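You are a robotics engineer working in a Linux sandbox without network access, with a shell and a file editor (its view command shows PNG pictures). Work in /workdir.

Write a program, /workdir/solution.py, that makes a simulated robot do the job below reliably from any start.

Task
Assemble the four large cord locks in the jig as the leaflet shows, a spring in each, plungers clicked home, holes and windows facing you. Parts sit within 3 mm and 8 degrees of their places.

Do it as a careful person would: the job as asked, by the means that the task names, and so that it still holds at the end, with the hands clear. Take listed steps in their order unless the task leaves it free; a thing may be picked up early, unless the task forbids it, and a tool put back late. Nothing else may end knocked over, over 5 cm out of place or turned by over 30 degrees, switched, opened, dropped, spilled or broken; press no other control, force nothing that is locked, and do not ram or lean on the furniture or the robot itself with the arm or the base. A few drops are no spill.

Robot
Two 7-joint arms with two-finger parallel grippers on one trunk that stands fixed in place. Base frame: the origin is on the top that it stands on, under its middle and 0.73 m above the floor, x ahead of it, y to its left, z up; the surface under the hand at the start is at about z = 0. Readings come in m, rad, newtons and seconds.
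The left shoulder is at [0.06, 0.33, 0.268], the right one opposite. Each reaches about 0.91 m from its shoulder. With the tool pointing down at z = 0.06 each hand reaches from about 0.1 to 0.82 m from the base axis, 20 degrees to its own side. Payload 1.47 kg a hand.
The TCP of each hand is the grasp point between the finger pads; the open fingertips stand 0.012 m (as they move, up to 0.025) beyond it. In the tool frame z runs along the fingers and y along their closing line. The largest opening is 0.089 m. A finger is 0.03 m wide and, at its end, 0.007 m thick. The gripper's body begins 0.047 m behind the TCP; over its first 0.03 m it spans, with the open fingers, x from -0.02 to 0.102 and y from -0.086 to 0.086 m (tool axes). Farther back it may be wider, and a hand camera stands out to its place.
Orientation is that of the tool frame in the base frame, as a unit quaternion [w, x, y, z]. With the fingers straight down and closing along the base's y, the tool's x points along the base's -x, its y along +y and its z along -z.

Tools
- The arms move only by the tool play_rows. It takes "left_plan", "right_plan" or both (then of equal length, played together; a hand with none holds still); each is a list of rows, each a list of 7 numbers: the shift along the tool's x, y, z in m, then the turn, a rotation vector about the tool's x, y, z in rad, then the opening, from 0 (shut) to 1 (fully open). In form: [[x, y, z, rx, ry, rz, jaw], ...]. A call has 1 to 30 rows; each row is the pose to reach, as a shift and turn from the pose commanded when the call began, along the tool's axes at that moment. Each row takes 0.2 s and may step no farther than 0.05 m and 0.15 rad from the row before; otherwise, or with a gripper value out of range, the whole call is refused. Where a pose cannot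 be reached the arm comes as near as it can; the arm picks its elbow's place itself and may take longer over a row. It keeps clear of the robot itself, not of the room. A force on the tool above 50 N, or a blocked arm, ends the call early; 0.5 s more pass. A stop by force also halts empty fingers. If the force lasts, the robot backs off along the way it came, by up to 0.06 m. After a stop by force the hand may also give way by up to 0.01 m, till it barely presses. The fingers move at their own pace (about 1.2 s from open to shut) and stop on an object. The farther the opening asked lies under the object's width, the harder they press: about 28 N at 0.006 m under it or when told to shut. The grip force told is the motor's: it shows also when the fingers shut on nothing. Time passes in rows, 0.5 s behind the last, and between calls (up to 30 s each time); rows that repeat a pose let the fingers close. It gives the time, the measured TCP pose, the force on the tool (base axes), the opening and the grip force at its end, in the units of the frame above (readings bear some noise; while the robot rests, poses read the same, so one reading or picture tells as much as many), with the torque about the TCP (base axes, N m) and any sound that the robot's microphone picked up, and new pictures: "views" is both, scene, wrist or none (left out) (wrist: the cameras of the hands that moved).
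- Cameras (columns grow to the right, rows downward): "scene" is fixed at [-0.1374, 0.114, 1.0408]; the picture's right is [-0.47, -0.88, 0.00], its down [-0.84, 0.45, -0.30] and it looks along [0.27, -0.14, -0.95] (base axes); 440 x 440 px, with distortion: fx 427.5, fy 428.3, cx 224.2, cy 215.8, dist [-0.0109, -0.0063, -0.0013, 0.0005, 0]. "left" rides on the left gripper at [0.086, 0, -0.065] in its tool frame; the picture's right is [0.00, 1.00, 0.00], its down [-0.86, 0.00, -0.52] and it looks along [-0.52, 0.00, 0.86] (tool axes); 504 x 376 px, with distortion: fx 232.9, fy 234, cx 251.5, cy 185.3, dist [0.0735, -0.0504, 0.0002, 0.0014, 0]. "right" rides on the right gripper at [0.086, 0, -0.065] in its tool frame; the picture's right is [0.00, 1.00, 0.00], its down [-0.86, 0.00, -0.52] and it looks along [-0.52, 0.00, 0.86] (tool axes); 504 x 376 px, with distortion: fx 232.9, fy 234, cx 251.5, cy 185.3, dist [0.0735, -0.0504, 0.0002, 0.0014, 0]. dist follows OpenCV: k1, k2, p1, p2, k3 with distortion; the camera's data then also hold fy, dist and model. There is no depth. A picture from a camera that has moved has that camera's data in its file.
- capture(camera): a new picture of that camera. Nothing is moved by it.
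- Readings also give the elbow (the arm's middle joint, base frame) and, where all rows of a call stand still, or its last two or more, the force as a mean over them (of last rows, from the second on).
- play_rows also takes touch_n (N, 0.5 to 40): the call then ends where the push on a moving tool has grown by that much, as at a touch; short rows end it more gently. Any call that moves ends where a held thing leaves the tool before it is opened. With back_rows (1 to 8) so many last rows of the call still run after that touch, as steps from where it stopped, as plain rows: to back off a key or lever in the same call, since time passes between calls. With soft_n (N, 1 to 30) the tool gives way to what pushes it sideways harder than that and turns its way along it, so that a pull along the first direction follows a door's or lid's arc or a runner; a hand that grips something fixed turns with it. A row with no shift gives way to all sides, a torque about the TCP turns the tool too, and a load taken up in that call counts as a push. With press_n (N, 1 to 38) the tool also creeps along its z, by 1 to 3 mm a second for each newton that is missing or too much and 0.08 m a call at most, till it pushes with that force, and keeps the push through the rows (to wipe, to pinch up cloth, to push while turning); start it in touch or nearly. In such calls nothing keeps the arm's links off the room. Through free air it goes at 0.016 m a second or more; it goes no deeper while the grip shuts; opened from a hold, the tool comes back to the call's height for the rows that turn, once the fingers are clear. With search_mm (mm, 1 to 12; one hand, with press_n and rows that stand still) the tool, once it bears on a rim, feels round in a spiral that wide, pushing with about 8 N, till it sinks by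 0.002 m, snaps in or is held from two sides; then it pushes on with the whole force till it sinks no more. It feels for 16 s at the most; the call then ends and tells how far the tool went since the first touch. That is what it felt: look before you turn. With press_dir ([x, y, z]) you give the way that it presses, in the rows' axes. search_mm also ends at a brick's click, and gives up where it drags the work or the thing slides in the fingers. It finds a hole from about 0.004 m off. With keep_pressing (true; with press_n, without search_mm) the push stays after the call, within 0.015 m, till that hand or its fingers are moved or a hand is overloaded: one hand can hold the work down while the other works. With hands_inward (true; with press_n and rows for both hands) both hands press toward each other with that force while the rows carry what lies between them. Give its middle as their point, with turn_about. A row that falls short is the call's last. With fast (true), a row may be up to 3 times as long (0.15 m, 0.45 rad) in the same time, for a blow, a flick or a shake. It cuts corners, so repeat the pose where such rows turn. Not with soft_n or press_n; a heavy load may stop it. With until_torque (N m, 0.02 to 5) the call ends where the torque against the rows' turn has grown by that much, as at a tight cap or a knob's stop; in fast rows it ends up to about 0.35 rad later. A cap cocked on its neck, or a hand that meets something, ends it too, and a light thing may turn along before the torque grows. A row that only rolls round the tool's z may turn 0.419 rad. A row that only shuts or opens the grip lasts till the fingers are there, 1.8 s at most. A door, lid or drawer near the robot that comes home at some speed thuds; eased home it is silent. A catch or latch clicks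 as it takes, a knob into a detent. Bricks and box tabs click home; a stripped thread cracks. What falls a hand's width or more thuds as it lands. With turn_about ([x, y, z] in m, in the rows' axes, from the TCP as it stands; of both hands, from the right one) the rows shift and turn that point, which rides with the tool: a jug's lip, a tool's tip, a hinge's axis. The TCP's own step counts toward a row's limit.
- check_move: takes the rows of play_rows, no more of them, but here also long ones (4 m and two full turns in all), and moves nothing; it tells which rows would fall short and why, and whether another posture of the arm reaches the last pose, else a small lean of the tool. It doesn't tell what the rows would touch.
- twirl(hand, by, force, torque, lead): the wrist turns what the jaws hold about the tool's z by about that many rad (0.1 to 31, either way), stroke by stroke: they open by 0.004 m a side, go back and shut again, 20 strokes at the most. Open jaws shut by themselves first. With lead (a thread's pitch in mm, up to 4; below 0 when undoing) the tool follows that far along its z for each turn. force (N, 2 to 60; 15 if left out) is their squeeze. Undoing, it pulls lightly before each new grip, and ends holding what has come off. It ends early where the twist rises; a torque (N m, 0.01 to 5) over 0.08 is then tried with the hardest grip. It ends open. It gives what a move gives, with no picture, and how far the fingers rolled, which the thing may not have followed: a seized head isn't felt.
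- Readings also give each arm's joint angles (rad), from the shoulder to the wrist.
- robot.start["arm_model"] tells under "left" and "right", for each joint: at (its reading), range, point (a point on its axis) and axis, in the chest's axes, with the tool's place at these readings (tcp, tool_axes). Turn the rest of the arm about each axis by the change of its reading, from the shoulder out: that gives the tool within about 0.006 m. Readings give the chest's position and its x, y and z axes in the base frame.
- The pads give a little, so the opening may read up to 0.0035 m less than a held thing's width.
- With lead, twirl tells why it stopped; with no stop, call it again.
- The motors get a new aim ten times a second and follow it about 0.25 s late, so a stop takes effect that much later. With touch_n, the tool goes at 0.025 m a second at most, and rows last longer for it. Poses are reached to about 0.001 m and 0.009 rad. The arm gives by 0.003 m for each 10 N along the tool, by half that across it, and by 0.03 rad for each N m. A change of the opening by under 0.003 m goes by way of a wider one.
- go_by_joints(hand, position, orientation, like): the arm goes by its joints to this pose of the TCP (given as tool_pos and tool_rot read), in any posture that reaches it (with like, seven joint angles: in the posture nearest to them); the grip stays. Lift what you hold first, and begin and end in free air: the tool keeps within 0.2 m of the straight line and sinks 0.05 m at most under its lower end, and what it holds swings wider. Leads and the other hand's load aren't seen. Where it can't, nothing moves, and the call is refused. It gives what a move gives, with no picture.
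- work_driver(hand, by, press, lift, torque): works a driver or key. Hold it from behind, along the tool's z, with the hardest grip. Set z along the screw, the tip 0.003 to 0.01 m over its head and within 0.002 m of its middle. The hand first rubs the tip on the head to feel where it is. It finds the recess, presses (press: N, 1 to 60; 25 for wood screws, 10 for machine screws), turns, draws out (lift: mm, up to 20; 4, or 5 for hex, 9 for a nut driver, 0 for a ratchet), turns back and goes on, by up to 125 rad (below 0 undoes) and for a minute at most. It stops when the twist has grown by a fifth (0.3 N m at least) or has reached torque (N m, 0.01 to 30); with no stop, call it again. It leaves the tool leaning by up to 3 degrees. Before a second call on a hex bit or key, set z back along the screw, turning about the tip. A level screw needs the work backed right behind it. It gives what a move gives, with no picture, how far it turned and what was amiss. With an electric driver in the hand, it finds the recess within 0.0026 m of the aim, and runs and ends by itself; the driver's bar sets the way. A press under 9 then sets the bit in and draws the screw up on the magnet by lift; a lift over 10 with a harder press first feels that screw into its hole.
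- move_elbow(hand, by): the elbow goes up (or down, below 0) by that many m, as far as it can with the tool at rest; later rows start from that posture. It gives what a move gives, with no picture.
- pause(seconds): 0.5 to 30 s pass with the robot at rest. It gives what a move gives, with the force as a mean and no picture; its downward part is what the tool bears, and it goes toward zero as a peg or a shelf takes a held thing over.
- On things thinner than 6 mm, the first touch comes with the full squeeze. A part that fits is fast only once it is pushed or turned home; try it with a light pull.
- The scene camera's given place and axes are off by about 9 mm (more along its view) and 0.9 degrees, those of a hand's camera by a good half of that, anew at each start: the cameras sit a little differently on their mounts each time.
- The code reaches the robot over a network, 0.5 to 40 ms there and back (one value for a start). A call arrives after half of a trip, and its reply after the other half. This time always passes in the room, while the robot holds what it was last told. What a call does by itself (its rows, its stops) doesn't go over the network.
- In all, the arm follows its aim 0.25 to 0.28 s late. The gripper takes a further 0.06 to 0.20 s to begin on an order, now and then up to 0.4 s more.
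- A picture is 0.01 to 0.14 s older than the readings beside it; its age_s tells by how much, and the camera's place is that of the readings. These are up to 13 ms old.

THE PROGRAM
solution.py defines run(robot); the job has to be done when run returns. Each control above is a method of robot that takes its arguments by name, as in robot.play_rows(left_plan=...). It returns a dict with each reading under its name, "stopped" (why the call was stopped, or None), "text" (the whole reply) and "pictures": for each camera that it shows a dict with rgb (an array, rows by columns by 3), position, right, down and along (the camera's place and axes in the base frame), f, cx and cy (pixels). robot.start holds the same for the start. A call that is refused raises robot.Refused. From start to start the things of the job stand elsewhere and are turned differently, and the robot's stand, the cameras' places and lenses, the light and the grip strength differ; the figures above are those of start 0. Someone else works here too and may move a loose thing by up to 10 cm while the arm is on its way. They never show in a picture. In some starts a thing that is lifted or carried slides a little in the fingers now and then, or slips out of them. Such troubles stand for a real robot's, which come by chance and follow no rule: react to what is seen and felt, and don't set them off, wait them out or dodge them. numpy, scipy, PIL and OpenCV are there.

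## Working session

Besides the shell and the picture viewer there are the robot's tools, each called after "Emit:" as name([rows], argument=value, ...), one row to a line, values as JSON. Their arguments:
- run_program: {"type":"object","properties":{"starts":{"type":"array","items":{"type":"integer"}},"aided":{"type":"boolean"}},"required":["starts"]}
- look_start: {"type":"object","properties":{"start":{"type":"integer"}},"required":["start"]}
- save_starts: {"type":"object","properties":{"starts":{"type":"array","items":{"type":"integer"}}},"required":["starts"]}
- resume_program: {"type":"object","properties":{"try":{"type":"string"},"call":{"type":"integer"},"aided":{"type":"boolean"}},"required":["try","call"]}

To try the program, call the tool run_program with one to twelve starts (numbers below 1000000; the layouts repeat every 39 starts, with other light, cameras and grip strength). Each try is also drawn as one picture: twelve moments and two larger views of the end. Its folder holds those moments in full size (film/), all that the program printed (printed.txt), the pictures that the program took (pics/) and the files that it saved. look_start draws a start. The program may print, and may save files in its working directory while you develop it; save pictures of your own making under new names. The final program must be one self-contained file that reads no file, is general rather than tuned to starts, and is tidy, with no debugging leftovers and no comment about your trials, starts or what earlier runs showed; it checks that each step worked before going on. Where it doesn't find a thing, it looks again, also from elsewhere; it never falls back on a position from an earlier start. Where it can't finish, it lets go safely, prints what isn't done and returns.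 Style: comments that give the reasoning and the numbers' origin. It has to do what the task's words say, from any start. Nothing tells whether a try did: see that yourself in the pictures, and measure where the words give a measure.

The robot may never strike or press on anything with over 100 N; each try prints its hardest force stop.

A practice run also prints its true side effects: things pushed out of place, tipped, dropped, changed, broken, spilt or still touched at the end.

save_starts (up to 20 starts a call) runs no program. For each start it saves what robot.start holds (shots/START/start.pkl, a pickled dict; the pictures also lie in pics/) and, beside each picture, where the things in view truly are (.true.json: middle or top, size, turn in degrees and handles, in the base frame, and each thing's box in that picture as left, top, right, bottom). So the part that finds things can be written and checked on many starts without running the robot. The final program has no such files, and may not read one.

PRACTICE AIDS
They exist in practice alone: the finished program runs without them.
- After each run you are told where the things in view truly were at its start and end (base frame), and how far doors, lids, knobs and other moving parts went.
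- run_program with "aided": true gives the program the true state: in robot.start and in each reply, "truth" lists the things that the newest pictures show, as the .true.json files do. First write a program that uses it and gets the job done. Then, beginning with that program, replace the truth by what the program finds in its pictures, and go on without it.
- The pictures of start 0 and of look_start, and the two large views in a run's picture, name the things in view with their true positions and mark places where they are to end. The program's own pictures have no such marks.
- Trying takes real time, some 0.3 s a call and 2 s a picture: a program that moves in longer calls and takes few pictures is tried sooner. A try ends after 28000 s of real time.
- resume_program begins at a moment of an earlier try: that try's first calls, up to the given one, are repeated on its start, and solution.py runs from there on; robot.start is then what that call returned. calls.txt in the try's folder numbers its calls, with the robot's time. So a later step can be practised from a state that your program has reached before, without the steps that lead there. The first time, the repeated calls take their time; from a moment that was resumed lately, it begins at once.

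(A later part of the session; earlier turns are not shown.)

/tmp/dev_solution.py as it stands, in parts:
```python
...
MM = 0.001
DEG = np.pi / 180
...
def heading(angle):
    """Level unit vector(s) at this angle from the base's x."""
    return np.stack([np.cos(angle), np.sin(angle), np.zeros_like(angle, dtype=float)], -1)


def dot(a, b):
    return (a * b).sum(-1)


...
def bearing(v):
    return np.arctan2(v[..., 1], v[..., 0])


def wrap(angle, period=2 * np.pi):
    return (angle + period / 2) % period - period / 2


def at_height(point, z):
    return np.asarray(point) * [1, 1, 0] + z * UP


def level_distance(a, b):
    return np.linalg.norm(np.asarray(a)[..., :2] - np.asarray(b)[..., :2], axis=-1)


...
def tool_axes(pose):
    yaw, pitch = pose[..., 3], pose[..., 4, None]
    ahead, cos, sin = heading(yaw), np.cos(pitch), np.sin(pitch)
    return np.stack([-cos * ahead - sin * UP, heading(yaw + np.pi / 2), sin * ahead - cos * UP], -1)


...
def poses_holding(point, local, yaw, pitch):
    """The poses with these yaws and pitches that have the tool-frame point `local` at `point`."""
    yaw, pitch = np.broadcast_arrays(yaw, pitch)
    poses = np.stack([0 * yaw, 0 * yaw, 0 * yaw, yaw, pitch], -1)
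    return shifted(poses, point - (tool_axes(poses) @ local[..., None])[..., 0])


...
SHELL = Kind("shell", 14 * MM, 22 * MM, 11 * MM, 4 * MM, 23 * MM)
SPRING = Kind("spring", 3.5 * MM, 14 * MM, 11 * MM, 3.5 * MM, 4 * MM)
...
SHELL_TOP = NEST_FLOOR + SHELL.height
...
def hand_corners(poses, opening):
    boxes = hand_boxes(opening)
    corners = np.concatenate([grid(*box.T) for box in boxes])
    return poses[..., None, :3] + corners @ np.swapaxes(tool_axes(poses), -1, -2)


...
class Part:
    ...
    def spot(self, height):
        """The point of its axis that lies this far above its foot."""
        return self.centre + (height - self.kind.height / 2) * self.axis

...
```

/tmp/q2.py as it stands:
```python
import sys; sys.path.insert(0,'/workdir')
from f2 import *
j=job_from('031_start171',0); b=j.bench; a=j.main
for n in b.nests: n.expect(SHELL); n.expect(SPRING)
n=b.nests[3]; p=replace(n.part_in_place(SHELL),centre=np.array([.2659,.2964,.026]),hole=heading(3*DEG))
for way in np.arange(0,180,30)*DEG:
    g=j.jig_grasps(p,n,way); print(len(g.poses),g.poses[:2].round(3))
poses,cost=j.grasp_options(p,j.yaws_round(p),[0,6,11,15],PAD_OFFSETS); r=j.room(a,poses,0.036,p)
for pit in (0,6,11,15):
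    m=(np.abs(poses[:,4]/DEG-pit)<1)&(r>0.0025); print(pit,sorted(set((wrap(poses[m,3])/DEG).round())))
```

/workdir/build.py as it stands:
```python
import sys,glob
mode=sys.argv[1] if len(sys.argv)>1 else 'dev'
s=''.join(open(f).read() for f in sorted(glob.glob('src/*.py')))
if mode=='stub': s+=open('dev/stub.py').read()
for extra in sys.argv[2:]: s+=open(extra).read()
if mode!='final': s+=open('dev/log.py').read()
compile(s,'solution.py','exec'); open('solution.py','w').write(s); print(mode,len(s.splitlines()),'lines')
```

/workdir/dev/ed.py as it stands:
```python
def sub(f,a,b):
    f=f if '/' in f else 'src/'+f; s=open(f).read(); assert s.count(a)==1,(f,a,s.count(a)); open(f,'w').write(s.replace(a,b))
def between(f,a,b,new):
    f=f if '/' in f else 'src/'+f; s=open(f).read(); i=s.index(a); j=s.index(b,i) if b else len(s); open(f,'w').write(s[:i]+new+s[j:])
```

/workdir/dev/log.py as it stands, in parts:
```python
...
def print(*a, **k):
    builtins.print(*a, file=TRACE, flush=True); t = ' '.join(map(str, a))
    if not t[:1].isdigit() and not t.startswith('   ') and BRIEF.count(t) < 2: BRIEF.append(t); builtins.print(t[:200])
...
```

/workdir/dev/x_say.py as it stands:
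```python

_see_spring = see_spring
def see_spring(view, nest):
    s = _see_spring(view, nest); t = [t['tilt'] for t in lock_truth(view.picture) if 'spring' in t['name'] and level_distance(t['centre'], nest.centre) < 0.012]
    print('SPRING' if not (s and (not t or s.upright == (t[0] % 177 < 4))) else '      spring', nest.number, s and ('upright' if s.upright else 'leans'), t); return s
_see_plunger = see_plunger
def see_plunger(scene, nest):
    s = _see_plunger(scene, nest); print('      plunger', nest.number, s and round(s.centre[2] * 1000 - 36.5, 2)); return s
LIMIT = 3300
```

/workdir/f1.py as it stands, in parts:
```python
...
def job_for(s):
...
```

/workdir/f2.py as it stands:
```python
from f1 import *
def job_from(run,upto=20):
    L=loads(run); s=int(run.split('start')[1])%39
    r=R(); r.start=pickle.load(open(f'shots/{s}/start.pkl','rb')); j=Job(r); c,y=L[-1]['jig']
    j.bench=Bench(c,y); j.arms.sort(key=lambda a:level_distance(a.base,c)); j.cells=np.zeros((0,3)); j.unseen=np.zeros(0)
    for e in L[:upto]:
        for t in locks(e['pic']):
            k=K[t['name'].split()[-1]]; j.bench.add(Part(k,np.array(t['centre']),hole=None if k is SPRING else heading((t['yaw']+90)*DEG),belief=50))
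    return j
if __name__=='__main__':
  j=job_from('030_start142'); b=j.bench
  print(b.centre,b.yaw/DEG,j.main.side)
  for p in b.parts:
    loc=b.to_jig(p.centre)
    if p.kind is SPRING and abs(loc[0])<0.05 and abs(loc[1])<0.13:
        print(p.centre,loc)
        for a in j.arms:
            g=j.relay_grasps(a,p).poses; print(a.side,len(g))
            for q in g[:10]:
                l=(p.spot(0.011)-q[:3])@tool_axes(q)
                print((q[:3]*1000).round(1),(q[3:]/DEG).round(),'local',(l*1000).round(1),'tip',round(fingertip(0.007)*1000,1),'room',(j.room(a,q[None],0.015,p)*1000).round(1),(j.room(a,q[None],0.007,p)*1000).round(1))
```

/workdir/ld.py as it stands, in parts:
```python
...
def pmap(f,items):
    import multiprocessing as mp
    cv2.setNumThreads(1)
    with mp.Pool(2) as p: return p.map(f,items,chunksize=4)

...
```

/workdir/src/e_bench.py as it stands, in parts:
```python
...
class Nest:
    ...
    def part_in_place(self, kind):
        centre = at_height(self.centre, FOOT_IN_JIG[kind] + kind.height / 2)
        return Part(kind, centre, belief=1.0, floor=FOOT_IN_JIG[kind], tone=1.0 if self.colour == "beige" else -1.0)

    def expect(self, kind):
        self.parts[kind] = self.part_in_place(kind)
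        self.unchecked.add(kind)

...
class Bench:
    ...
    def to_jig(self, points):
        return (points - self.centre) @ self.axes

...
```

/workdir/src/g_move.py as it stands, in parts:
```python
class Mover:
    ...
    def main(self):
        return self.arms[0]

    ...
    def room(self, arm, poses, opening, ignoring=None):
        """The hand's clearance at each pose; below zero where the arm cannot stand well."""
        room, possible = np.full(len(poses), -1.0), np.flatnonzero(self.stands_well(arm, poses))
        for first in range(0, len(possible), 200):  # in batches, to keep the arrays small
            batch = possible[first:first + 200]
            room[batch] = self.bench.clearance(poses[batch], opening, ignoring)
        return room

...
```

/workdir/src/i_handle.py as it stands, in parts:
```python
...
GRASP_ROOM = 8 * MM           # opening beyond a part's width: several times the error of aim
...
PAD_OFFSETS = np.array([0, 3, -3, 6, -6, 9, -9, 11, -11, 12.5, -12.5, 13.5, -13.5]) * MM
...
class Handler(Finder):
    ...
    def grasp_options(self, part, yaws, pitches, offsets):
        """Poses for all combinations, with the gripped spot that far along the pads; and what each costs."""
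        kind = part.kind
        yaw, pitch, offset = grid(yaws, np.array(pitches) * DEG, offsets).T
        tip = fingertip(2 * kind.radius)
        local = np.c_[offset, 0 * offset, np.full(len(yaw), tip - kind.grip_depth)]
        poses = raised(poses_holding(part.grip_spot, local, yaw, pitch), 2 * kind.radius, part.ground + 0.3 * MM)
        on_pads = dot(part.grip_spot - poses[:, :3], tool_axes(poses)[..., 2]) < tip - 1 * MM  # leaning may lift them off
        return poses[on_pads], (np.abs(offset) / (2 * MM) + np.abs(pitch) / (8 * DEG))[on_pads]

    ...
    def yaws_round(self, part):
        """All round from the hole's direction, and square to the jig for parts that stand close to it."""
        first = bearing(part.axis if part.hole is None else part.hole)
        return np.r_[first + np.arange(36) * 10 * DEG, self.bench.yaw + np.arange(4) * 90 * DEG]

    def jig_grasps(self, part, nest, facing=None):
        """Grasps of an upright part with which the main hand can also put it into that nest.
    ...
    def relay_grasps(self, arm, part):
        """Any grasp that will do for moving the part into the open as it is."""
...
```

```bash
cd /workdir; cat src/j_job.py
```

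```text
# ---------------------------------------------------------------- the job

class Job(Handler):
    """Each part is put in and then checked in a picture; what a check finds amiss is put right, or taken out again."""

    MOST_TURNS = 16            # of putting in and checking, for one part of one lock; it takes two if all goes well
    MOST_ASKEW = 5 * DEG       # the task allows 8 degrees, and a picture tells a shell's turn to within 2
    ROCKING = 28 * DEG         # a spring leans by up to 42 degrees, and tips back from under 27

    def bring_over(self, nest, foot_height):
        """Hold the part over the nest, its hole along the jig's front-to-back line. Returns that pose."""
        arm, held = self.main, self.main.held
        middle = nest.parts.get(SPRING, nest).centre  # a shell has 2 mm of play; its spring shows where it sits
        askew = 0 if held.hole is None else wrap(bearing(tool_axes(np.r_[0, 0, 0, 0, arm.grip_pitch]) @ held.hole), np.pi)
        poses = poses_holding(at_height(middle, foot_height + held.kind.height / 2), held.centre,
                              self.bench.yaw - askew + np.array([np.pi, 0]), arm.grip_pitch)
        poses = poses[self.room(arm, poses, arm.opening) > 1 * MM]
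        chosen = self.travel(arm, poses)
        if chosen is None:
            raise Setback(f"nest {nest.number} is out of reach")
        return poses[chosen]

    def put_shell(self, nest):
        """The fingers cannot enter the nest: they let go just above the jig."""
        arm = self.main
        over = self.bring_over(nest, JIG_TOP + 6 * MM)
        arm.feel_for(shifted(over, (JIG_TOP + 1 * MM - hand_corners(over, arm.opening)[:, 2].min()) * UP))
        self.let_go(arm)

    def put_spring(self, nest):
        """Its fall drives it into the pocket at the bottom of the bore."""
        self.bring_over(nest, SHELL_TOP + 6 * MM)
        self.let_go(self.main)

    def put_plunger(self, nest):
        arm, gap = self.main, 4 * MM
        over = self.bring_over(nest, SHELL_TOP + gap)
        if has_turned(self.scene(arm, NEST_FLOOR), arm.held.moved(arm.place, arm.axes)):  # once clicked, it turns no more
            raise Setback("the plunger has turned in the fingers")
        if arm.feel_for(shifted(over, -(gap + 5 * MM) * UP)) > 2.5 * MM:
            nest.expect(SPRING)
            raise Setback(f"the plunger does not enter shell {nest.number}")
        over = shifted(over, at_height(nest.centre - nest.parts[SPRING].centre, 0))
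        arm.straight(shifted(over, -(gap + 5 * MM) * UP))  # the plunger draws the shell to the middle of its nest
        # It clicks at about 5 N. The aim is 4 mm too deep, as the arm gives and the plunger may slide in the pads.
        for force in (9, 14):
            arm.straight(shifted(over, (FOOT_IN_JIG[PLUNGER] - SHELL_TOP - gap - 4 * MM) * UP), touch_n=force)
            if "snap" in str(arm.reply.get("heard")):
                break
        self.let_go(arm)

    def miss(self, kind, nest):
        del nest.parts[kind]
        self.lost_near(nest.centre, dropped=True)
        raise Setback(f"there is no {kind.name} in nest {nest.number}")

    def askew(self, part):
        return wrap(bearing(part.hole) - self.bench.yaw, np.pi)

    def square_up(self, part, nest, study=None):
        """Turn a part where it sits, till its hole runs from front to back."""
        print(f"The {part} in nest {nest.number} is turned by {self.askew(part) / DEG:.0f} degrees; turning it back.")
        arm = self.main
        if not self.grip(arm, part, self.jig_grasps(part, nest), study):
            raise Setback(f"the {part} in nest {nest.number} cannot be gripped")
        part = arm.held.moved(arm.place, arm.axes)
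        arm.straight(poses_holding(part.centre, arm.held.centre, arm.pose[3] - self.askew(part), arm.pose[4]))
        self.let_go(arm)

    def study_shell(self, nest):
        """Close looks at the shell that should be in a nest. It must not stay on the map as a loose part."""
        nest.expect(SHELL)
        shell = replace(nest.parts[SHELL], hole=heading(self.bench.yaw))
        try:
            return self.study(shell) or self.miss(SHELL, nest)
        finally:
            self.bench.forget(shell)

    def check_shell(self, nest):
        study = self.study_shell(nest)
        shell = study.part
        if shell.colour != nest.colour or not shell.upright:
            print(f"The shell in nest {nest.number} does not sit right; taking it out again.")
            self.move_into_open(study)
        elif abs(self.askew(shell)) > self.MOST_ASKEW:
            self.square_up(shell, nest, study)
        else:
            nest.unchecked.discard(SHELL)

    def inspect(self, nest, poses, opening, see, in_place):
        """What `see` finds in the nest, or None. Anything amiss is believed only after looks from three sides."""
        findings, poses = [], poses[self.room(self.main, poses, opening) > 5 * MM]
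        while len(findings) < 3 and (chosen := self.travel(self.main, poses, opening)) is not None:
            findings.append(see())
            if findings[-1] and in_place(findings[-1]):
                break
            poses = poses[np.abs(wrap(poses[:, 3] - poses[chosen, 3])) > 35 * DEG]
        if not findings:
            raise Setback(f"nest {nest.number} cannot be looked at")
        return next(filter(None, reversed(findings)), None)

    def check_spring(self, nest):
        arm, opening = self.main, 0.015
        yaws, pitches = grid(np.arange(12) * 30 * DEG, np.array([-12, 0]) * DEG).T
        poses = poses_holding(at_height(nest.centre, 0.12), MOUNT_PLACE, yaws, pitches)
        poses[:, 2] += np.maximum(LOOK_HEIGHT - hand_corners(poses, opening)[..., 2].min(1), 0)
        spring = self.inspect(nest, poses[np.argsort(arm.effort(poses) + pitches / (4 * DEG))], opening,
                              lambda: see_spring(arm.view(), nest), lambda spring: spring.upright)
        if spring is None:
            self.miss(SPRING, nest)
        if spring.upright:
            nest.parts[SPRING] = spring
            nest.unchecked.discard(SPRING)
        else:
            print(f"The spring in shell {nest.number} leans; rocking the shell.")
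            self.rock(nest, bearing(spring.axis))

    def rock(self, nest, way):
        """Take the shell up, tilt it to and fro this way so that its spring tips into the pocket, and put it back."""
        arm = self.main
        study = self.study_shell(nest)
        if not (study.part.upright and self.pick(arm, study, self.jig_grasps(study.part, nest, way))):
            raise Setback(f"shell {nest.number} cannot be gripped")
        spots = np.vstack([nest.centre, self.free_spots()])
        spots = at_height(spots[np.argsort(level_distance(spots, nest.centre))], arm.clear_height + 0.02)
        pitches = arm.grip_pitch + self.ROCKING * np.array([0, 1, -1, 1, -1, 0])
        swings = poses_holding(spots[:, None], arm.held.centre, np.full((len(spots), 1), arm.pose[3]), pitches)
        swings = swings[(self.room(arm, swings.reshape(-1, 5), arm.opening).reshape(len(spots), -1) > 10 * MM).all(1)]
        chosen = self.travel(arm, swings[:, 0], look=False)
        if chosen is not None:
            for pose in swings[chosen, 1:]:
                arm.straight(pose)
        self.put_shell(nest)
        nest.expect(SHELL)

    def check_plunger(self, nest):
        arm, home, opening = self.main, nest.parts[PLUNGER], 0.06
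        stances, yaws = grid(np.arange(3), self.bench.yaw + np.array([205, 155, 25, -25, 180, 0]) * DEG).T
        poses = self.close_poses(home, self.STANCES[stances.astype(int)], yaws)

        def is_home(plunger):  # it then shows 1 mm high; one that only rests on its spring stands 3 mm higher still
            return plunger.centre[2] < home.centre[2] + 2.4 * MM

        plunger = self.inspect(nest, poses[would_see(poses, opening, home.centre)], opening,
                               lambda: see_plunger(self.scene(arm, NEST_FLOOR), nest), is_home)
        if plunger is None:
            self.miss(PLUNGER, nest)
        if is_home(plunger):
            nest.unchecked.discard(PLUNGER)
            return
        print(f"The plunger in shell {nest.number} is not home; taking it out again.")
        self.survey()
        plunger.floor = SHELL_TOP
        if not self.grip(arm, plunger, self.relay_grasps(arm, plunger)):
            raise Setback(f"the plunger in shell {nest.number} cannot be gripped")
        self.bench.take_out(plunger)
        nest.expect(SPRING)
        self.set_down(arm, arm.grip_pitch)

    def take_turn(self, kind, nest):
        put, check = {SHELL: (self.put_shell, self.check_shell), SPRING: (self.put_spring, self.check_spring),
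                      PLUNGER: (self.put_plunger, self.check_plunger)}[kind]
        if kind in nest.parts:
            check(nest)
        else:
            self.fetch(kind, nest)
            put(nest)
            nest.expect(kind)

    def recover(self):
        """After a setback: get the hands clear and empty, and look for what they have lost."""
        for arm in self.arms:
            lost, arm.held = (None, arm.held) if arm.grips else (arm.held, None)
            arm.lift()
            if arm.held:
                self.set_down(arm, arm.grip_pitch)
            if lost:
                self.lost_near(arm.place, dropped=True)
                for nest in self.bench.nests:  # it may have fallen in
                    if level_distance(nest.centre, arm.place) < 0.04 and (lost.kind is SHELL or SHELL in nest.parts):
                        nest.expect(lost.kind)
                self.survey()

    def attempt(self, step, *arguments):
        """Run a step; returns the setback that it met, if any."""
        try:
            step(*arguments)
        except (Setback, self.robot.Refused) as setback:
            print(f"Setback: {setback}.")
            return setback
        return None

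    def assemble(self):
        """All shells, then all springs, then all plungers. A lock that is stuck does not hold up the others."""
        tasks = [(kind, nest) for kind in FOOT_IN_JIG for nest in self.bench.nests]
        turns, setback = dict.fromkeys(tasks, 0), None
        while True:
            undone = [(kind, nest) for kind, nest in tasks if not nest.has(kind)]
            stuck = {nest for kind, nest in undone if turns[kind, nest] >= self.MOST_TURNS}
            task = next(((kind, nest) for kind, nest in undone if nest not in stuck), None)
            if task is None:
                return [f"the {kind.name} of lock {nest.number}" for kind, nest in undone]
            setback = self.attempt(self.recover) if setback else self.attempt(self.take_turn, *task)
            turns[task] += self.MOST_TURNS if isinstance(setback, DeadEnd) else 1

    def withdraw(self, arm):
        """End with the hand empty and well clear of the work."""
        arm.lift()
        if arm.held and self.attempt(self.set_down, arm, arm.grip_pitch) and arm.held:
            arm.feel_for(arm.pose * [1, 1, 0, 1, 1])  # there is no better place than right here
            self.let_go(arm)
        self.park(arm)

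    def do(self):
        for _ in range(3):
            if not self.attempt(self.locate_jig):
                break
        else:
            print("Not done: any of the locks, as the jig was not found.")
            return
        undone = self.assemble()
        for arm in self.arms:
            self.attempt(self.withdraw, arm)
        print(f"Not done: {', '.join(undone)}." if undone else "All four locks are assembled.")


def run(robot):
    Job(robot).do()
```

```bash
cd /workdir; cat src/h_find.py; cat f1.py
```

```text
# ---------------------------------------------------------------- searching the bench

class Finder(Mover):
    """Keeps the map of the bench up to date, and looks for what it lacks."""

    ROUND_HEIGHTS = (0.14, 0.11, 0.09)  # each round of searching looks from lower down, and from other places

    def __init__(self, robot):
        super().__init__(robot)
        self.cells = self.floors = self.unseen = None
        self.outlooks, self.search_round, self.ruled_out = {}, 0, []

    def scene(self, arm, floor=0.0):
        return Scene(arm.view(), self.bench, floor)

    def spot_jig(self):
        """The jig's rough centre and yaw. If the first pictures do not show it, the hands make way and look about."""
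        pictures = self.robot.start["pictures"]
        for azimuth in np.array([70, 20, -25, 70]) * DEG:
            for picture in (pictures[camera] for camera in ("scene", *ARM_BASES) if camera in pictures):
                if found := find_jig(View(picture)):
                    return found
            pictures = {}
            for arm in self.arms:
                way = np.sign(arm.base[1]) * azimuth
                goal = np.r_[arm.base + 0.4 * heading(way) + HIGH * UP, way + np.pi, 0]
                arm.follow(np.array([*arm.leg(arm.pose, goal, swing=True), goal]), look=True, touch_n=8)  # walls may be near
                pictures.update(arm.reply["pictures"])
            pictures.update(self.robot.capture(camera="scene")["pictures"])
        raise DeadEnd("the jig is not to be seen")

    def locate_jig(self):
        """Measure the jig, and the main hand's camera with it, in pictures from all round."""
        self.bench = bench = self.bench or Bench(*self.spot_jig())
        self.arms.sort(key=lambda arm: level_distance(arm.base, bench.centre))
        arm, views = self.main, []
        for yaw, opening in ((90, MAX_OPENING), (0, 0.045), (180, 0.02), (270, MAX_OPENING)):
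            yaws = bench.yaw + (yaw + np.array([0, 20, -20, 40, -40])) * DEG
            goals = poses_holding(bench.centre, np.array([0.02, 0, 0.11]), yaws, 0.0)
            if self.travel(arm, goals[self.room(arm, goals, opening) > 10 * MM], opening) is not None:
                views.append(arm.view())
        if len(views) < 2:
            raise Setback("the jig cannot be looked at from close by")
        arm.mount, centre, yaw = fit_jig(views, calibrate(views), bench.centre, bench.yaw)
        bench.place_jig(centre, yaw)
        fits = [view.support(*view.trace(bench.from_jig(jig_outline())), 1.4).mean() for view in views]
        if np.mean(fits) < 0.4:  # about 0.63 if all is right, and 0.3 if it is out by one nest
            raise Setback("the close pictures do not show the jig as expected")
        self.lay_out_search(0)
        for view in views:
            self.update_map(Scene(view, bench))

    def lay_out_search(self, search_round):
        """Cells of bench to look at, and for each arm the poses that would show them."""
        bench, half = self.bench, JIG_SIZE[:2] / 2 + 2 * MM
        cells = bench.from_jig(np.concatenate([
            grid(np.arange(-0.34, 0.26, 0.02), np.arange(-0.46, 0.47, 0.02), [0.005]),
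            grid([-half[0], half[0]], np.linspace(-half[1], half[1], 12), [0.002])]))  # the foot of the jig's walls
        cells = cells[bench.is_open_bench(cells)]
        tops = bench.from_jig(np.concatenate([grid([-0.02, 0.02], np.linspace(-0.1, 0.1, 9), [JIG_TOP]),
                                              grid([BLOCK_BEHIND_JIG], np.linspace(-0.06, 0.06, 5), [BLOCK_TOP])]))
        self.cells = np.concatenate([cells, tops + 0.005 * UP])
        self.floors = np.r_[np.zeros(len(cells)), tops[:, 2]]
        # Only a stray is beyond the area, or on top of something.
        self.unseen = np.where((bench.beyond_area(self.cells) < 0) & (self.floors == 0), 1.0, 0.5 * (search_round > 0))
        self.search_round, self.ruled_out = search_round, []
        phase = 0.37 * search_round
        # Radius, camera's direction and pitch. To see the foot of its own base, an arm has to lean its hand.
        stances = np.concatenate([grid(np.arange(0.17, 0.7, 0.075), (np.arange(8) + phase) * 45 * DEG, [0.0]),
                                  grid([0.17, 0.21, 0.245], np.array([135, 180, 225]) * DEG, [30 * DEG])])
        options = np.concatenate([grid([radius], np.arange(-2.2 + phase * 0.07 / radius, 2.2, 0.07 / radius), [facing], [pitch])
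                                  for radius, facing, pitch in stances])
        radius, azimuth, facing, pitch = options.T
        for arm in self.arms:
            places = arm.base + radius[:, None] * heading(azimuth) + self.ROUND_HEIGHTS[search_round % 3] * UP
            poses = np.c_[places, azimuth + facing, pitch][bench.beyond_area(places) < 0.05]
            poses = poses[self.room(arm, poses, MAX_OPENING) > 15 * MM]
            self.outlooks[arm] = poses, np.array([self.cells_shown(pose) for pose in poses]).reshape(-1, len(self.cells))

    def cells_shown(self, pose):
        """The cells that the camera shows well: beside and before the open fingers, near, and not too flatly."""
        camera = camera_places(pose[None])[0]
        sight = self.cells - camera
        back, left, depth = (sight @ tool_axes(pose)).T
        shown = (back < 0.05 * depth) & (back > -0.75 * depth) & (np.abs(left) < 0.8 * depth)
        shown &= (np.linalg.norm(sight, axis=1) < Scene.RANGE - 0.01) & (unit(sight)[:, 2] < -0.55)
        shown[shown] = ~self.bench.hides(camera, self.cells[shown])
        return shown

    def look_somewhere_new(self, arm):
        poses, shown = self.outlooks[arm]
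        gain = shown @ self.unseen
        order = np.argsort(-gain / (1 + arm.effort(poses) / 60))
        order = order[gain[order] > 1.9]
        chosen = self.travel(arm, poses[order], MAX_OPENING)
        if chosen is None:
            self.outlooks[arm] = np.delete(poses, order[:10], 0), np.delete(shown, order[:10], 0)
            return len(order) > 10
        shown = shown[order[chosen]]
        for floor in {0.0, *self.floors[shown & (self.unseen > 0)]}:
            self.update_map(self.scene(arm, floor))
        self.unseen[shown] = 0
        return True

    def update_map(self, scene):
        """A part that is seen again gains belief; one that should be in sight and is not loses it."""
        sighted = [part for part in scene.parts() if not any(part.overlaps(other) for other in self.ruled_out)]
        for known in self.bench.parts:
            if known.floor == scene.floor and scene.shows(known) and not any(scene.covers(known, part.centre) for part in sighted):
                known.belief = min(known.belief, 6) - 4
        self.bench.parts = [known for known in self.bench.parts if known.belief > -5]
        for part in sighted:
            same = [known for known in self.bench.parts if known.overlaps(part)]
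            best = max([part, *same], key=lambda one: one.belief)
            best.belief += 1.5 * any(known.kind is part.kind for known in same)
            self.bench.add(best)

    def lost_near(self, point, dropped=False):
        """The bench round this point is now the first place to look; things get moved by up to 0.1 m."""
        distance = level_distance(self.cells, point)
        urgency = np.where(distance < 0.13, 10.0, np.where(distance < 0.25, 1.0, 0.0))
        self.unseen = np.maximum(self.unseen, urgency * ((self.floors == 0) | dropped & (distance < 0.1)))

    def find(self, kind, colour):
        """The study of such a part. The likelier and cheaper ways of finding one are tried first."""
        tried, last_round = [], self.search_round + 2
        while True:
            untried = [part for part in self.bench.parts if not any(part.overlaps(other) for other in tried)]
            likely = [part for part in untried if (part.kind, part.colour) == (kind, colour) and part.belief > 0]
            doubtful = sorted((part for part in untried if part.belief < CERTAIN), key=lambda part: -part.belief)
            alike = [part for part in doubtful if part.kind is kind]
            if likely:
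                part = min(likely, key=lambda part: level_distance(part.centre, self.bench.centre) + (part.belief < 2))
            elif self.look_somewhere_new(self.main):
                continue
            elif alike:
                part = alike[0]
            elif self.look_somewhere_new(self.arms[1]):
                continue
            elif doubtful:
                part = doubtful[0]
            elif self.search_round < last_round:
                self.lay_out_search(self.search_round + 1)
                tried = []
                for part in self.bench.parts:
                    part.belief = min(part.belief, 6)
                continue
            else:
                raise DeadEnd(f"no {colour} {kind.name} is to be seen")
            tried.append(part)
            with contextlib.suppress(OutOfSight):
                study = self.study(part, (kind, colour))
                if study and (study.part.kind, study.part.colour) == (kind, colour):
                    return study

    def study(self, part, sought=None):
        """Look at a part from as many sides as it takes, or till it is not the one sought. None if there is none."""
        study = Study(part)
        while len(study.looks) < 6 and len(study.wanted()):
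            arm = self.go_close(study)
            if arm is None and not study.looks:
                raise OutOfSight(f"the {part} cannot be looked at")
            if arm is None:
                break
            scene = self.scene(arm, part.floor)
            if not study.looks and part.floor == 0:
                self.update_map(scene)
            before, found = study.part, study.add(scene)
            if not found and study.looks and before.belief >= CERTAIN and len(study.misses) < 3:
                continue  # it was plain to see a moment ago, so something may hide it from this side
            self.bench.forget(before)
            if part.belief > 3 and not (found and study.part.overlaps(part)):
                self.lost_near(part.centre)
            if not found:
                return None if study.looks else self.ruled_out.append(part)
            self.bench.add(study.part)
            if sought and study.sure_of_colour and (study.part.kind, study.part.colour) != sought:
                break
        return study if study.part.belief >= CERTAIN else None

    # Elevation (degrees), distance (mm) and pitch (degrees) of a close look. The low ones show a
    # hole best; the others fit in tight places.
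    STANCES = np.array([[30, 85, 38], [36, 115, 25], [62, 115, 0], [50, 135, 0], [32, 140, 25], [45, 160, 30],
                        [38, 175, 0], [40, 200, 25]])

    def close_poses(self, part, stances, yaws):
        (elevation, distance, pitch) = (stances * [DEG, MM, DEG]).T
        cameras = part.centre + distance[:, None] * (np.sin(elevation)[:, None] * UP - np.cos(elevation)[:, None] * heading(yaws))
        return raised(poses_holding(cameras, MOUNT_PLACE, yaws, pitch), 2 * part.kind.radius + 0.03, part.floor + LOOK_HEIGHT)

    def go_close(self, study):
        """Bring a camera close to the part, as nearly as can be along a wanted direction; tell whose, or None."""
        part, wanted = study.part, study.wanted()
        opening = 2 * part.kind.radius + 0.03
        options = grid(np.arange(len(self.STANCES)), wanted[0] + np.arange(36) * 10 * DEG)
        stances, yaws = self.STANCES[options[:, 0].astype(int)], options[:, 1]
        poses = self.close_poses(part, stances, yaws)
        aside = np.abs(wrap(yaws[:, None] - wanted)).min(1)
        fresh = (np.abs(wrap(yaws[:, None] - np.r_[study.directions, study.misses])) > 25 * DEG).all(1)
        across = np.linspace(-1, 1, 7)[:, None] * (part.kind.radius + 2 * MM) * heading(yaws + np.pi / 2)[:, None]
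        hidden = self.bench.hides(camera_places(poses)[:, None], at_height(part.centre, part.ground + 1 * MM) + across).sum(1)
        cost = 0.4 * stances[:, 1] + aside / DEG + 30 * self.crowded(poses, part) + 30 * hidden
        for arm in self.arms:
            good = fresh & (self.room(arm, poses, opening) > 6 * MM) & self.in_sight(poses, opening, part)
            if self.travel(arm, poses[good][np.argsort((cost + arm.effort(poses))[good])], opening) is not None:
                return arm
            if study.looks:
                break
        return None

    def in_sight(self, poses, opening, part):
        foot = at_height(part.centre, part.ground + 3 * MM)
        return would_see(poses, opening, part.centre) & ~self.bench.hides(camera_places(poses), foot)

    def crowded(self, poses, part):
        """From which of these poses would another part be in line with this one?"""
        sights, crowded = unit(part.centre - camera_places(poses)), np.zeros(len(poses), bool)
        for other in self.bench.parts:
            if other.belief > 0 and not other.overlaps(part):
                apart = np.linalg.norm(np.cross(other.centre - part.centre, sights), axis=1)
                crowded |= apart < (other.kind.height + part.kind.height) / 2 + 5 * MM
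        return crowded
# offline feasibility: for each layout and part, what kind of grasp is there?
from ld import *
import json
J=pickle.load(open('jigs.pkl','rb'))
def layout(s):
    T={}
    for f in glob.glob(f'shots/{s}/pics/*.true.json'):
        d=json.load(open(f)); d=d if isinstance(d,list) else d.get('things',d)
        for t in d: T[(t['name'],tuple(t['centre']))]=t
    return list(T.values())
class R: pass
def job_for(s):
    r=R(); r.start=pickle.load(open(f'shots/{s}/start.pkl','rb')); j=Job(r); T=layout(s); c,y=J[s][:2]
    y=round(y/(45*DEG))*45*DEG
    for t in T:
        if t['name']=='spring block': c=at_height(t['centre'],0)-0.095*heading(y)
    j.bench=Bench(c,y); j.arms.sort(key=lambda a:level_distance(a.base,c)); j.cells=np.zeros((0,3)); j.unseen=np.zeros(0)
    for t in locks({'truth':T}):
        k=K[t['name'].split()[-1]]; j.bench.add(Part(k,np.array(t['centre']),hole=None if k is SPRING else heading((t['yaw']+90)*DEG),belief=50))
    return j
def work(s):
    j=job_for(s); o=[]; t=time.time()
    nest=min(j.bench.nests,key=lambda n:level_distance(n.centre,j.main.base))
    for p in list(j.bench.parts):
        g=j.jig_grasps(p,nest).poses
        if len(g): o.append(f"{g[0,4]/DEG:.0f}"); continue
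        o.append(p.kind.name[:2]+('R' if len(j.relay_grasps(j.main,p).poses) else 'O' if len(j.relay_grasps(j.arms[1],p).poses) else 'XXX'))
    sp=j.free_spots(); a=j.main
    spot,yaw=grid(np.arange(len(sp)),np.arange(36)*10*DEG).T; P=poses_holding(sp[spot.astype(int)]+0.008*UP,np.array([-.016,0,.022]),yaw,FLATTEST_PITCH); P=raised(P,.007,.0005)
    P=P[j.stands_well(a,P)&(j.bench.beyond_area(P[:,:3]-0.13*tool_axes(P)[...,2])<-.03)]; n=(j.room(a,P[:1000],.015)>.006).sum()
    return f"{s}: {' '.join(o)} spots {len(sp)} flat {n}/{len(P)} {time.time()-t:.0f}s"
if __name__=='__main__': print('\n'.join(pmap(work,range(39))))
```

```bash
cd /workdir; cat > /tmp/q3.py <<'E'
import sys; sys.path.insert(0,'/workdir')
from f2 import *
j=job_from('031_start171',0); b=j.bench; a=j.main
print(b.centre,b.yaw/DEG)
for n in b.nests: n.expect(SHELL); n.expect(SPRING)
nest=n=b.nests[3]; part=p=replace(n.part_in_place(SHELL),centre=np.array([.2659,.2964,.026]),hole=heading(3*DEG))
self=j
poses, cost = self.grasp_options(part, self.yaws_round(part), [0, 6, 11, 15], PAD_OFFSETS)
pitch = poses[:, 4]
askew = wrap(poses[:, 3] - bearing(part.hole), np.pi)
local = ((part.centre - poses[:, :3])[:, None] @ tool_axes(poses))[:, 0]
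over = at_height(nest.centre, SHELL_TOP + part.kind.height / 2 - (8 * MM if part.kind is SHELL else 0))
g1 = np.any([self.room(self.main, poses_holding(over, local, self.bench.yaw + askew + way, pitch), 0.036) > 2 * MM for way in (0, np.pi)], axis=0)
g2=np.abs(askew) < 61 * DEG
drop = part.centre[2] - hand_corners(poses, 2 * SHELL.radius)[..., 2].min(1)
g3=(np.abs(local[:, 0]) < 6.5 * MM); g4=(drop < 8.2 * MM)
r=np.minimum(self.room(a, poses, 0.028 + GRASP_ROOM, part), self.room(a, poses, 0.028, part))
g5=r>=0.0025
print(len(poses),[g.sum() for g in (g1,g2,g3,g4,g5)])
for q,l,d,rr,x in zip(poses[g5],local[g5],drop[g5],r[g5],g1[g5]): print((q[3:]/DEG).round(),(l*1e3).round(1),round(d*1e3,1),round(rr*1e3,1),x)
E
python /tmp/q3.py | head -60
```

```text
[0.2654 0.3712 0.    ] -0.11492862670374342
760 [np.int64(372), np.int64(532), np.int64(200), np.int64(760), np.int64(119)]
[13.  0.] [11. -0. 23.] 1.7 6.4 True
[13.  0.] [12.5 -0.  23. ] 1.7 6.4 True
[13.  0.] [13.5  0.  23. ] 1.7 6.4 True
[23.  0.] [12.5  0.  23. ] 1.7 4.4 True
[23.  0.] [13.5 -0.  23. ] 1.7 4.4 True
[83. 15.] [13.5  0.  23.6] 1.7 8.8 True
[93. 11.] [12.5 -0.  23.7] 1.7 11.1 True
[93. 11.] [13.5 -0.  23.5] 1.7 10.2 True
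[93. 15.] [13.5  0.  23.6] 1.7 11.0 True
[103.  11.] [12.5  0.  23.7] 1.7 7.2 True
[103.  11.] [13.5  0.  23.5] 1.7 6.2 True
[103.  15.] [13.5  0.  23.6] 1.7 7.2 True
[113.   6.] [11.  -0.  23.5] 1.7 5.1 True
[113.   6.] [12.5 -0.  23.4] 1.7 3.6 True
[113.   6.] [13.5 -0.  23.3] 1.7 2.6 True
[113.  11.] [12.5 -0.  23.7] 1.7 4.4 True
[113.  11.] [13.5 -0.  23.5] 1.7 3.4 True
[113.  15.] [13.5  0.  23.6] 1.7 4.5 True
[133.   0.] [-12.5   0.   23. ] 1.7 15.3 True
[133.   0.] [-13.5   0.   23. ] 1.7 15.3 True
[143.   0.] [-11.   0.  23.] 1.7 15.0 True
[143.   0.] [-12.5  -0.   23. ] 1.7 15.3 True
[143.   0.] [-13.5  -0.   23. ] 1.7 15.3 True
[153.   0.] [-11.  -0.  23.] 1.7 10.8 True
[153.   0.] [-12.5   0.   23. ] 1.7 11.9 True
[153.   0.] [-13.5  -0.   23. ] 1.7 12.7 True
[153.   6.] [11.   0.  23.5] 1.7 4.7 True
[153.   6.] [12.5  0.  23.4] 1.7 4.7 True
[153.   6.] [13.5  0.  23.3] 1.7 4.7 True
[153.  11.] [12.5  0.  23.7] 1.7 5.0 True
[153.  11.] [13.5 -0.  23.5] 1.7 5.0 True
[153.  15.] [13.5  0.  23.6] 1.7 5.4 True
[163.   0.] [-11.  -0.  23.] 1.7 7.9 True
[163.   0.] [-12.5  -0.   23. ] 1.7 8.6 True
[163.   0.] [-13.5  -0.   23. ] 1.7 9.2 True
[163.   6.] [11.  -0.  23.5] 1.7 6.8 True
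[163.   6.] [12.5 -0.  23.4] 1.7 6.7 True
[163.   6.] [13.5 -0.  23.3] 1.7 6.6 True
[163.  11.] [12.5 -0.  23.7] 1.7 7.8 True
[163.  11.] [13.5 -0.  23.5] 1.7 7.6 True
[163.  15.] [13.5  0.  23.6] 1.7 8.2 True
[173.   0.] [-11.  -0.  23.] 1.7 7.1 True
[173.   0.] [-12.5   0.   23. ] 1.7 7.2 True
[173.   0.] [-13.5  -0.   23. ] 1.7 7.4 True
[173.   6.] [11.   0.  23.5] 1.7 7.7 True
[173.   6.] [12.5  0.  23.4] 1.7 7.6 True
[173.   6.] [13.5  0.  23.3] 1.7 7.5 True
[173.  11.] [12.5  0.  23.7] 1.7 8.1 True
[173.  11.] [13.5  0.  23.5] 1.7 8.0 True
[173.  15.] [13.5  0.  23.6] 1.7 8.4 True
[183.   0.] [-11.  -0.  23.] 1.7 7.3 True
[183.   0.] [-12.5  -0.   23. ] 1.7 7.3 True
[183.   0.] [-13.5  -0.   23. ] 1.7 7.3 True
[183.   6.] [11.  -0.  23.5] 1.7 7.5 True
[183.   6.] [12.5 -0.  23.4] 1.7 7.4 True
[183.   6.] [13.5  0.  23.3] 1.7 7.3 True
[183.  11.] [12.5 -0.  23.7] 1.7 7.5 True
[183.  11.] [13.5 -0.  23.5] 1.7 7.4 True
```

```bash
cd /workdir; python - <<'E'
import sys; sys.path.insert(0,'dev')
from ed import *
sub('i_handle.py','''        on_pads = dot(part.grip_spot - poses[:, :3], tool_axes(poses)[..., 2]) < tip - 1 * MM  # leaning may lift them off
''','''        # Leaning may lift the pads off the spot. Only a shell is big enough to be held just above it.
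        on_pads = dot(part.grip_spot - poses[:, :3], tool_axes(poses)[..., 2]) < tip + (1 if kind is SHELL else -1) * MM
''')
E
python build.py dev dev/x_say.py; python /tmp/q2.py
cat > f6.py <<'E'
from f1 import *
def work(s):
    j=job_for(s); b=j.bench; b.parts=[]; o=[]
    for n in b.nests: n.expect(SHELL); n.expect(SPRING)
    for n in b.nests:
        c=[]
        for d in ([0,0,0],[.002,0,0],[-.002,0,0]):
          for h in (0,8,-8,25,-25):
            p=n.part_in_place(SHELL); p=replace(p,centre=p.centre+d,hole=heading(b.yaw+h*DEG))
            c.append(len(j.jig_grasps(p,n).poses))
        g=j.jig_grasps(replace(n.part_in_place(SHELL),hole=heading(b.yaw)),n,b.yaw+np.pi/2).poses
        o.append(f"{min(c)}/{wrap(g[0,3]-b.yaw,np.pi)/DEG:.0f},{g[0,4]/DEG:.0f}" if len(g) else 'XXX')
    return f"{s}: {' '.join(o)}"
if __name__=='__main__': print('; '.join(pmap(work,range(39))))
E
time python f6.py; time python f1.py
```

```text
dev 2228 lines
108 [[0.268 0.296 0.051 3.14  0.105]
 [0.268 0.297 0.051 3.194 0.105]]
108 [[0.268 0.298 0.051 3.718 0.105]
 [0.268 0.297 0.051 3.543 0.105]]
108 [[0.267 0.299 0.051 4.241 0.105]
 [0.267 0.298 0.051 4.067 0.105]]
108 [[0.267 0.299 0.051 4.241 0.105]
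 [0.267 0.298 0.051 4.067 0.105]]
108 [[0.267 0.294 0.051 2.147 0.105]
 [0.268 0.295 0.051 2.321 0.105]]
108 [[0.268 0.295 0.051 2.67  0.105]
 [0.268 0.295 0.051 2.496 0.105]]
0 [np.float64(-177.0), np.float64(-167.0), np.float64(-157.0), np.float64(-47.0), np.float64(-37.0), np.float64(-27.0), np.float64(13.0), np.float64(23.0), np.float64(133.0), np.float64(143.0), np.float64(153.0), np.float64(163.0), np.float64(173.0), np.float64(180.0)]
6 [np.float64(-177.0), np.float64(-167.0), np.float64(-157.0), np.float64(-147.0), np.float64(-137.0), np.float64(-127.0), np.float64(-117.0), np.float64(90.0), np.float64(93.0), np.float64(103.0), np.float64(113.0), np.float64(123.0), np.float64(133.0), np.float64(143.0), np.float64(153.0), np.float64(163.0), np.float64(173.0), np.float64(180.0)]
11 [np.float64(-177.0), np.float64(-167.0), np.float64(-157.0), np.float64(-147.0), np.float64(-137.0), np.float64(-127.0), np.float64(-117.0), np.float64(-107.0), np.float64(83.0), np.float64(90.0), np.float64(93.0), np.float64(103.0), np.float64(113.0), np.float64(123.0), np.float64(133.0), np.float64(143.0), np.float64(153.0), np.float64(163.0), np.float64(173.0), np.float64(180.0)]
15 [np.float64(-177.0), np.float64(-167.0), np.float64(-157.0), np.float64(-147.0), np.float64(-137.0), np.float64(-127.0), np.float64(-117.0), np.float64(-107.0), np.float64(-97.0), np.float64(83.0), np.float64(90.0), np.float64(93.0), np.float64(103.0), np.float64(113.0), np.float64(123.0), np.float64(133.0), np.float64(143.0), np.float64(153.0), np.float64(163.0), np.float64(173.0), np.float64(180.0)]
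0: 300/-60,0 286/60,0 292/60,0 307/60,0; 1: 291/-60,0 279/-60,0 287/-60,0 305/60,0; 2: 291/-60,0 279/-60,0 287/-60,0 305/60,0; 3: 290/-60,0 292/-60,0 286/-60,0 289/-60,0; 4: 291/-60,0 292/-60,0 284/-60,0 284/-60,0; 5: 300/-60,0 286/60,0 292/60,0 307/60,0; 6: 291/-60,0 279/-60,0 287/-60,0 305/60,0; 7: 295/-60,0 276/-60,0 279/-60,0 290/-60,0; 8: 300/-60,0 286/60,0 292/60,0 307/60,0; 9: 287/-60,0 286/-60,0 286/-60,0 287/-60,0; 10: 299/60,0 283/60,0 288/60,0 303/60,0; 11: 299/-60,0 282/-60,0 288/60,0 303/60,0; 12: 300/60,0 286/60,0 292/60,0 307/60,0; 13: 295/-60,0 93/-60,6 21/60,11 7/50,15; 14: 289/-60,0 290/-60,0 284/-60,0 288/-60,0; 15: 256/-60,0 118/60,6 86/60,6 87/50,6; 16: 300/-60,0 286/60,0 292/60,0 307/60,0; 17: 300/-60,0 286/60,0 292/60,0 307/60,0; 18: 300/-60,0 286/60,0 292/60,0 307/60,0; 19: 300/-60,0 286/60,0 292/60,0 307/60,0; 20: 291/-60,0 279/-60,0 287/-60,0 305/60,0; 21: 156/-60,0 94/60,6 94/60,6 139/-60,0; 22: 303/60,0 293/60,0 296/60,0 284/60,0; 23: 297/-60,0 285/-60,0 275/-60,0 287/-60,0; 24: 300/-60,0 278/-60,0 268/-60,0 287/-60,0; 25: 299/-60,0 295/-60,0 244/-60,0 232/-60,0; 26: 289/-60,0 286/-60,0 292/-60,0 284/-60,0; 27: 291/-60,0 279/-60,0 287/-60,0 305/60,0; 28: 291/-60,0 279/-60,0 287/-60,0 305/60,0; 29: 291/-60,0 279/-60,0 287/-60,0 305/60,0; 30: 287/-60,0 286/-60,0 286/-60,0 287/-60,0; 31: 300/-60,0 286/60,0 292/60,0 307/60,0; 32: 292/-60,0 286/-60,0 277/-60,0 286/-60,0; 33: 286/-60,0 272/-60,0 277/-60,0 285/-60,0; 34: 300/60,0 286/60,0 292/60,0 307/60,0; 35: 300/-60,0 235/-60,0 114/60,6 97/60,6; 36: 291/-60,0 279/-60,0 287/-60,0 305/60,0; 37: 301/60,0 287/60,0 291/60,0 307/60,0; 38: 291/-60,0 279/-60,0 287/-60,0 305/60,0
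0: 0 0 shR 0 0 0 6 plR 6 spots 81 flat 16/212 3s
1: 0 0 shR 0 shR 0 shR 0 0 0 0 spots 140 flat 124/685 4s
2: 0 0 shR 0 0 shR 0 0 0 0 0 spots 146 flat 178/682 4s
3: 0 0 0 0 0 0 0 0 spots 204 flat 437/994 3s
4: 0 0 0 0 0 0 0 0 plR spots 196 flat 273/819 3s
5: 0 0 0 6 0 0 plR 0 0 0 spots 68 flat 4/188 4s
6: 0 shR 0 6 0 6 0 0 spots 139 flat 28/578 2s
7: 0 0 0 spXXX shR 0 0 0 plR spots 196 flat 90/657 4s
8: 0 6 0 0 0 shR 0 0 6 0 6 spots 59 flat 5/198 3s
9: 0 0 0 0 0 0 0 plR 0 0 spots 143 flat 267/719 3s
10: shR 0 0 0 0 0 0 0 plR 0 spots 71 flat 2/164 4s
11: 0 0 0 spR shR 0 0 0 0 0 0 spots 95 flat 41/318 3s
12: 0 shR 0 6 0 0 plR 0 0 plR spots 90 flat 48/282 5s
13: 11 11 11 11 15 15 15 11 spots 150 flat 230/456 1s
14: 0 0 0 0 6 0 0 0 6 0 6 spots 182 flat 288/836 3s
15: shR 6 shR shR spXXX 6 6 6 6 6 plR spots 172 flat 171/330 2s
16: 0 6 0 0 0 0 0 0 0 plR 0 spots 68 flat 11/224 3s
17: shR 0 shR 6 shR 0 0 0 0 0 0 spots 65 flat 4/176 3s
18: 6 6 0 shR 0 0 0 0 0 0 spots 60 flat 3/188 3s
19: shR 0 6 0 0 0 0 0 0 0 spots 65 flat 6/206 3s
20: 0 0 0 0 0 0 0 0 0 plR 0 spots 114 flat 20/586 3s
21: 6 0 6 6 6 6 6 plR 6 plR 6 spots 148 flat 36/212 2s
22: 0 6 0 0 0 0 0 0 0 spots 192 flat 335/882 3s
23: shR 0 6 6 0 spR 0 plR 0 0 spots 206 flat 218/717 5s
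24: 6 0 0 0 0 0 0 plR plR spots 197 flat 143/578 4s
25: shR 0 shR 0 0 plR 0 0 0 spots 179 flat 126/704 4s
26: 0 spR 0 0 0 0 plR 0 0 0 spots 188 flat 487/1052 3s
27: 0 0 0 shR 0 0 0 0 spots 132 flat 35/542 3s
28: 0 0 shR 0 0 0 0 spots 149 flat 64/753 2s
29: 6 0 0 0 0 0 0 0 0 6 spots 122 flat 65/650 3s
30: 6 0 0 0 0 0 0 0 6 spots 152 flat 97/772 3s
31: 0 0 0 0 0 6 0 0 spots 62 flat 8/160 2s
32: 6 6 0 0 0 0 0 0 0 0 0 0 spots 188 flat 274/691 3s
33: 0 spR 0 0 0 0 6 plXXX 6 plR 0 spots 224 flat 279/893 5s
34: 6 0 0 0 0 0 0 plR 0 plR 0 spots 71 flat 18/222 4s
35: 6 11 6 6 0 6 plR 0 spots 191 flat 377/629 2s
36: shR 0 6 0 0 0 0 0 0 6 spots 161 flat 175/712 4s
37: 0 6 0 spR 0 0 0 0 0 0 0 spots 58 flat 9/165 4s
38: 0 0 0 0 0 0 0 plR 6 spots 116 flat 71/597 4s
real	3m46.598s
user	7m13.586s
sys	0m6.905s

real	1m3.429s
user	2m2.898s
sys	0m0.945s
```

```bash
cd /workdir; cat > /tmp/q4.py <<'E'
import sys; sys.path.insert(0,'/workdir')
from f1 import *
for s in (7,15,33):
    j=job_for(s); b=j.bench
    nest=min(j.bench.nests,key=lambda n:level_distance(n.centre,j.main.base))
    print(s,j.main.side,b.centre.round(3),round(b.yaw/DEG))
    for p in list(b.parts):
        if not len(j.jig_grasps(p,nest).poses) and not any(len(j.relay_grasps(a,p).poses) for a in j.arms):
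            print(' ',p.kind.name,p.centre.round(3),b.to_jig(p.centre).round(3),'r',[level_distance(p.centre,a.base).round(3) for a in j.arms],[(q.kind.name,level_distance(q.centre,p.centre).round(3)) for q in b.parts if q is not p and level_distance(q.centre,p.centre)<0.06])
            keep=b.parts; b.parts=[q for q in keep if q is p or q.kind is not SHELL]
            print('   without shells',len(j.jig_grasps(p,nest).poses),[len(j.relay_grasps(a,p).poses) for a in j.arms]); b.parts=[p]
            print('   alone',len(j.jig_grasps(p,nest).poses),[len(j.relay_grasps(a,p).poses) for a in j.arms]); b.parts=keep
E
python /tmp/q4.py
```

```text
7 left [0.316 0.351 0.   ] 0
  spring [0.407 0.28  0.007] [ 0.091 -0.071  0.007] r [np.float64(0.351), np.float64(0.702)] [('plunger', np.float64(0.056))]
   without shells 0 [0, 0]
   alone 0 [0, 0]
15 left [0.261 0.384 0.   ] 0
  spring [0.227 0.405 0.007] [-0.034  0.021  0.007] r [np.float64(0.183), np.float64(0.754)] [('shell', np.float64(0.048))]
   without shells 0 [0, 0]
   alone 0 [0, 0]
33 left [0.339 0.373 0.   ] 0
  plunger [0.355 0.291 0.01 ] [ 0.016 -0.082  0.01 ] r [np.float64(0.298), np.float64(0.688)] [('spring', np.float64(0.052))]
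   without shells 0 [0, 0]
   alone 0 [0, 0]
```

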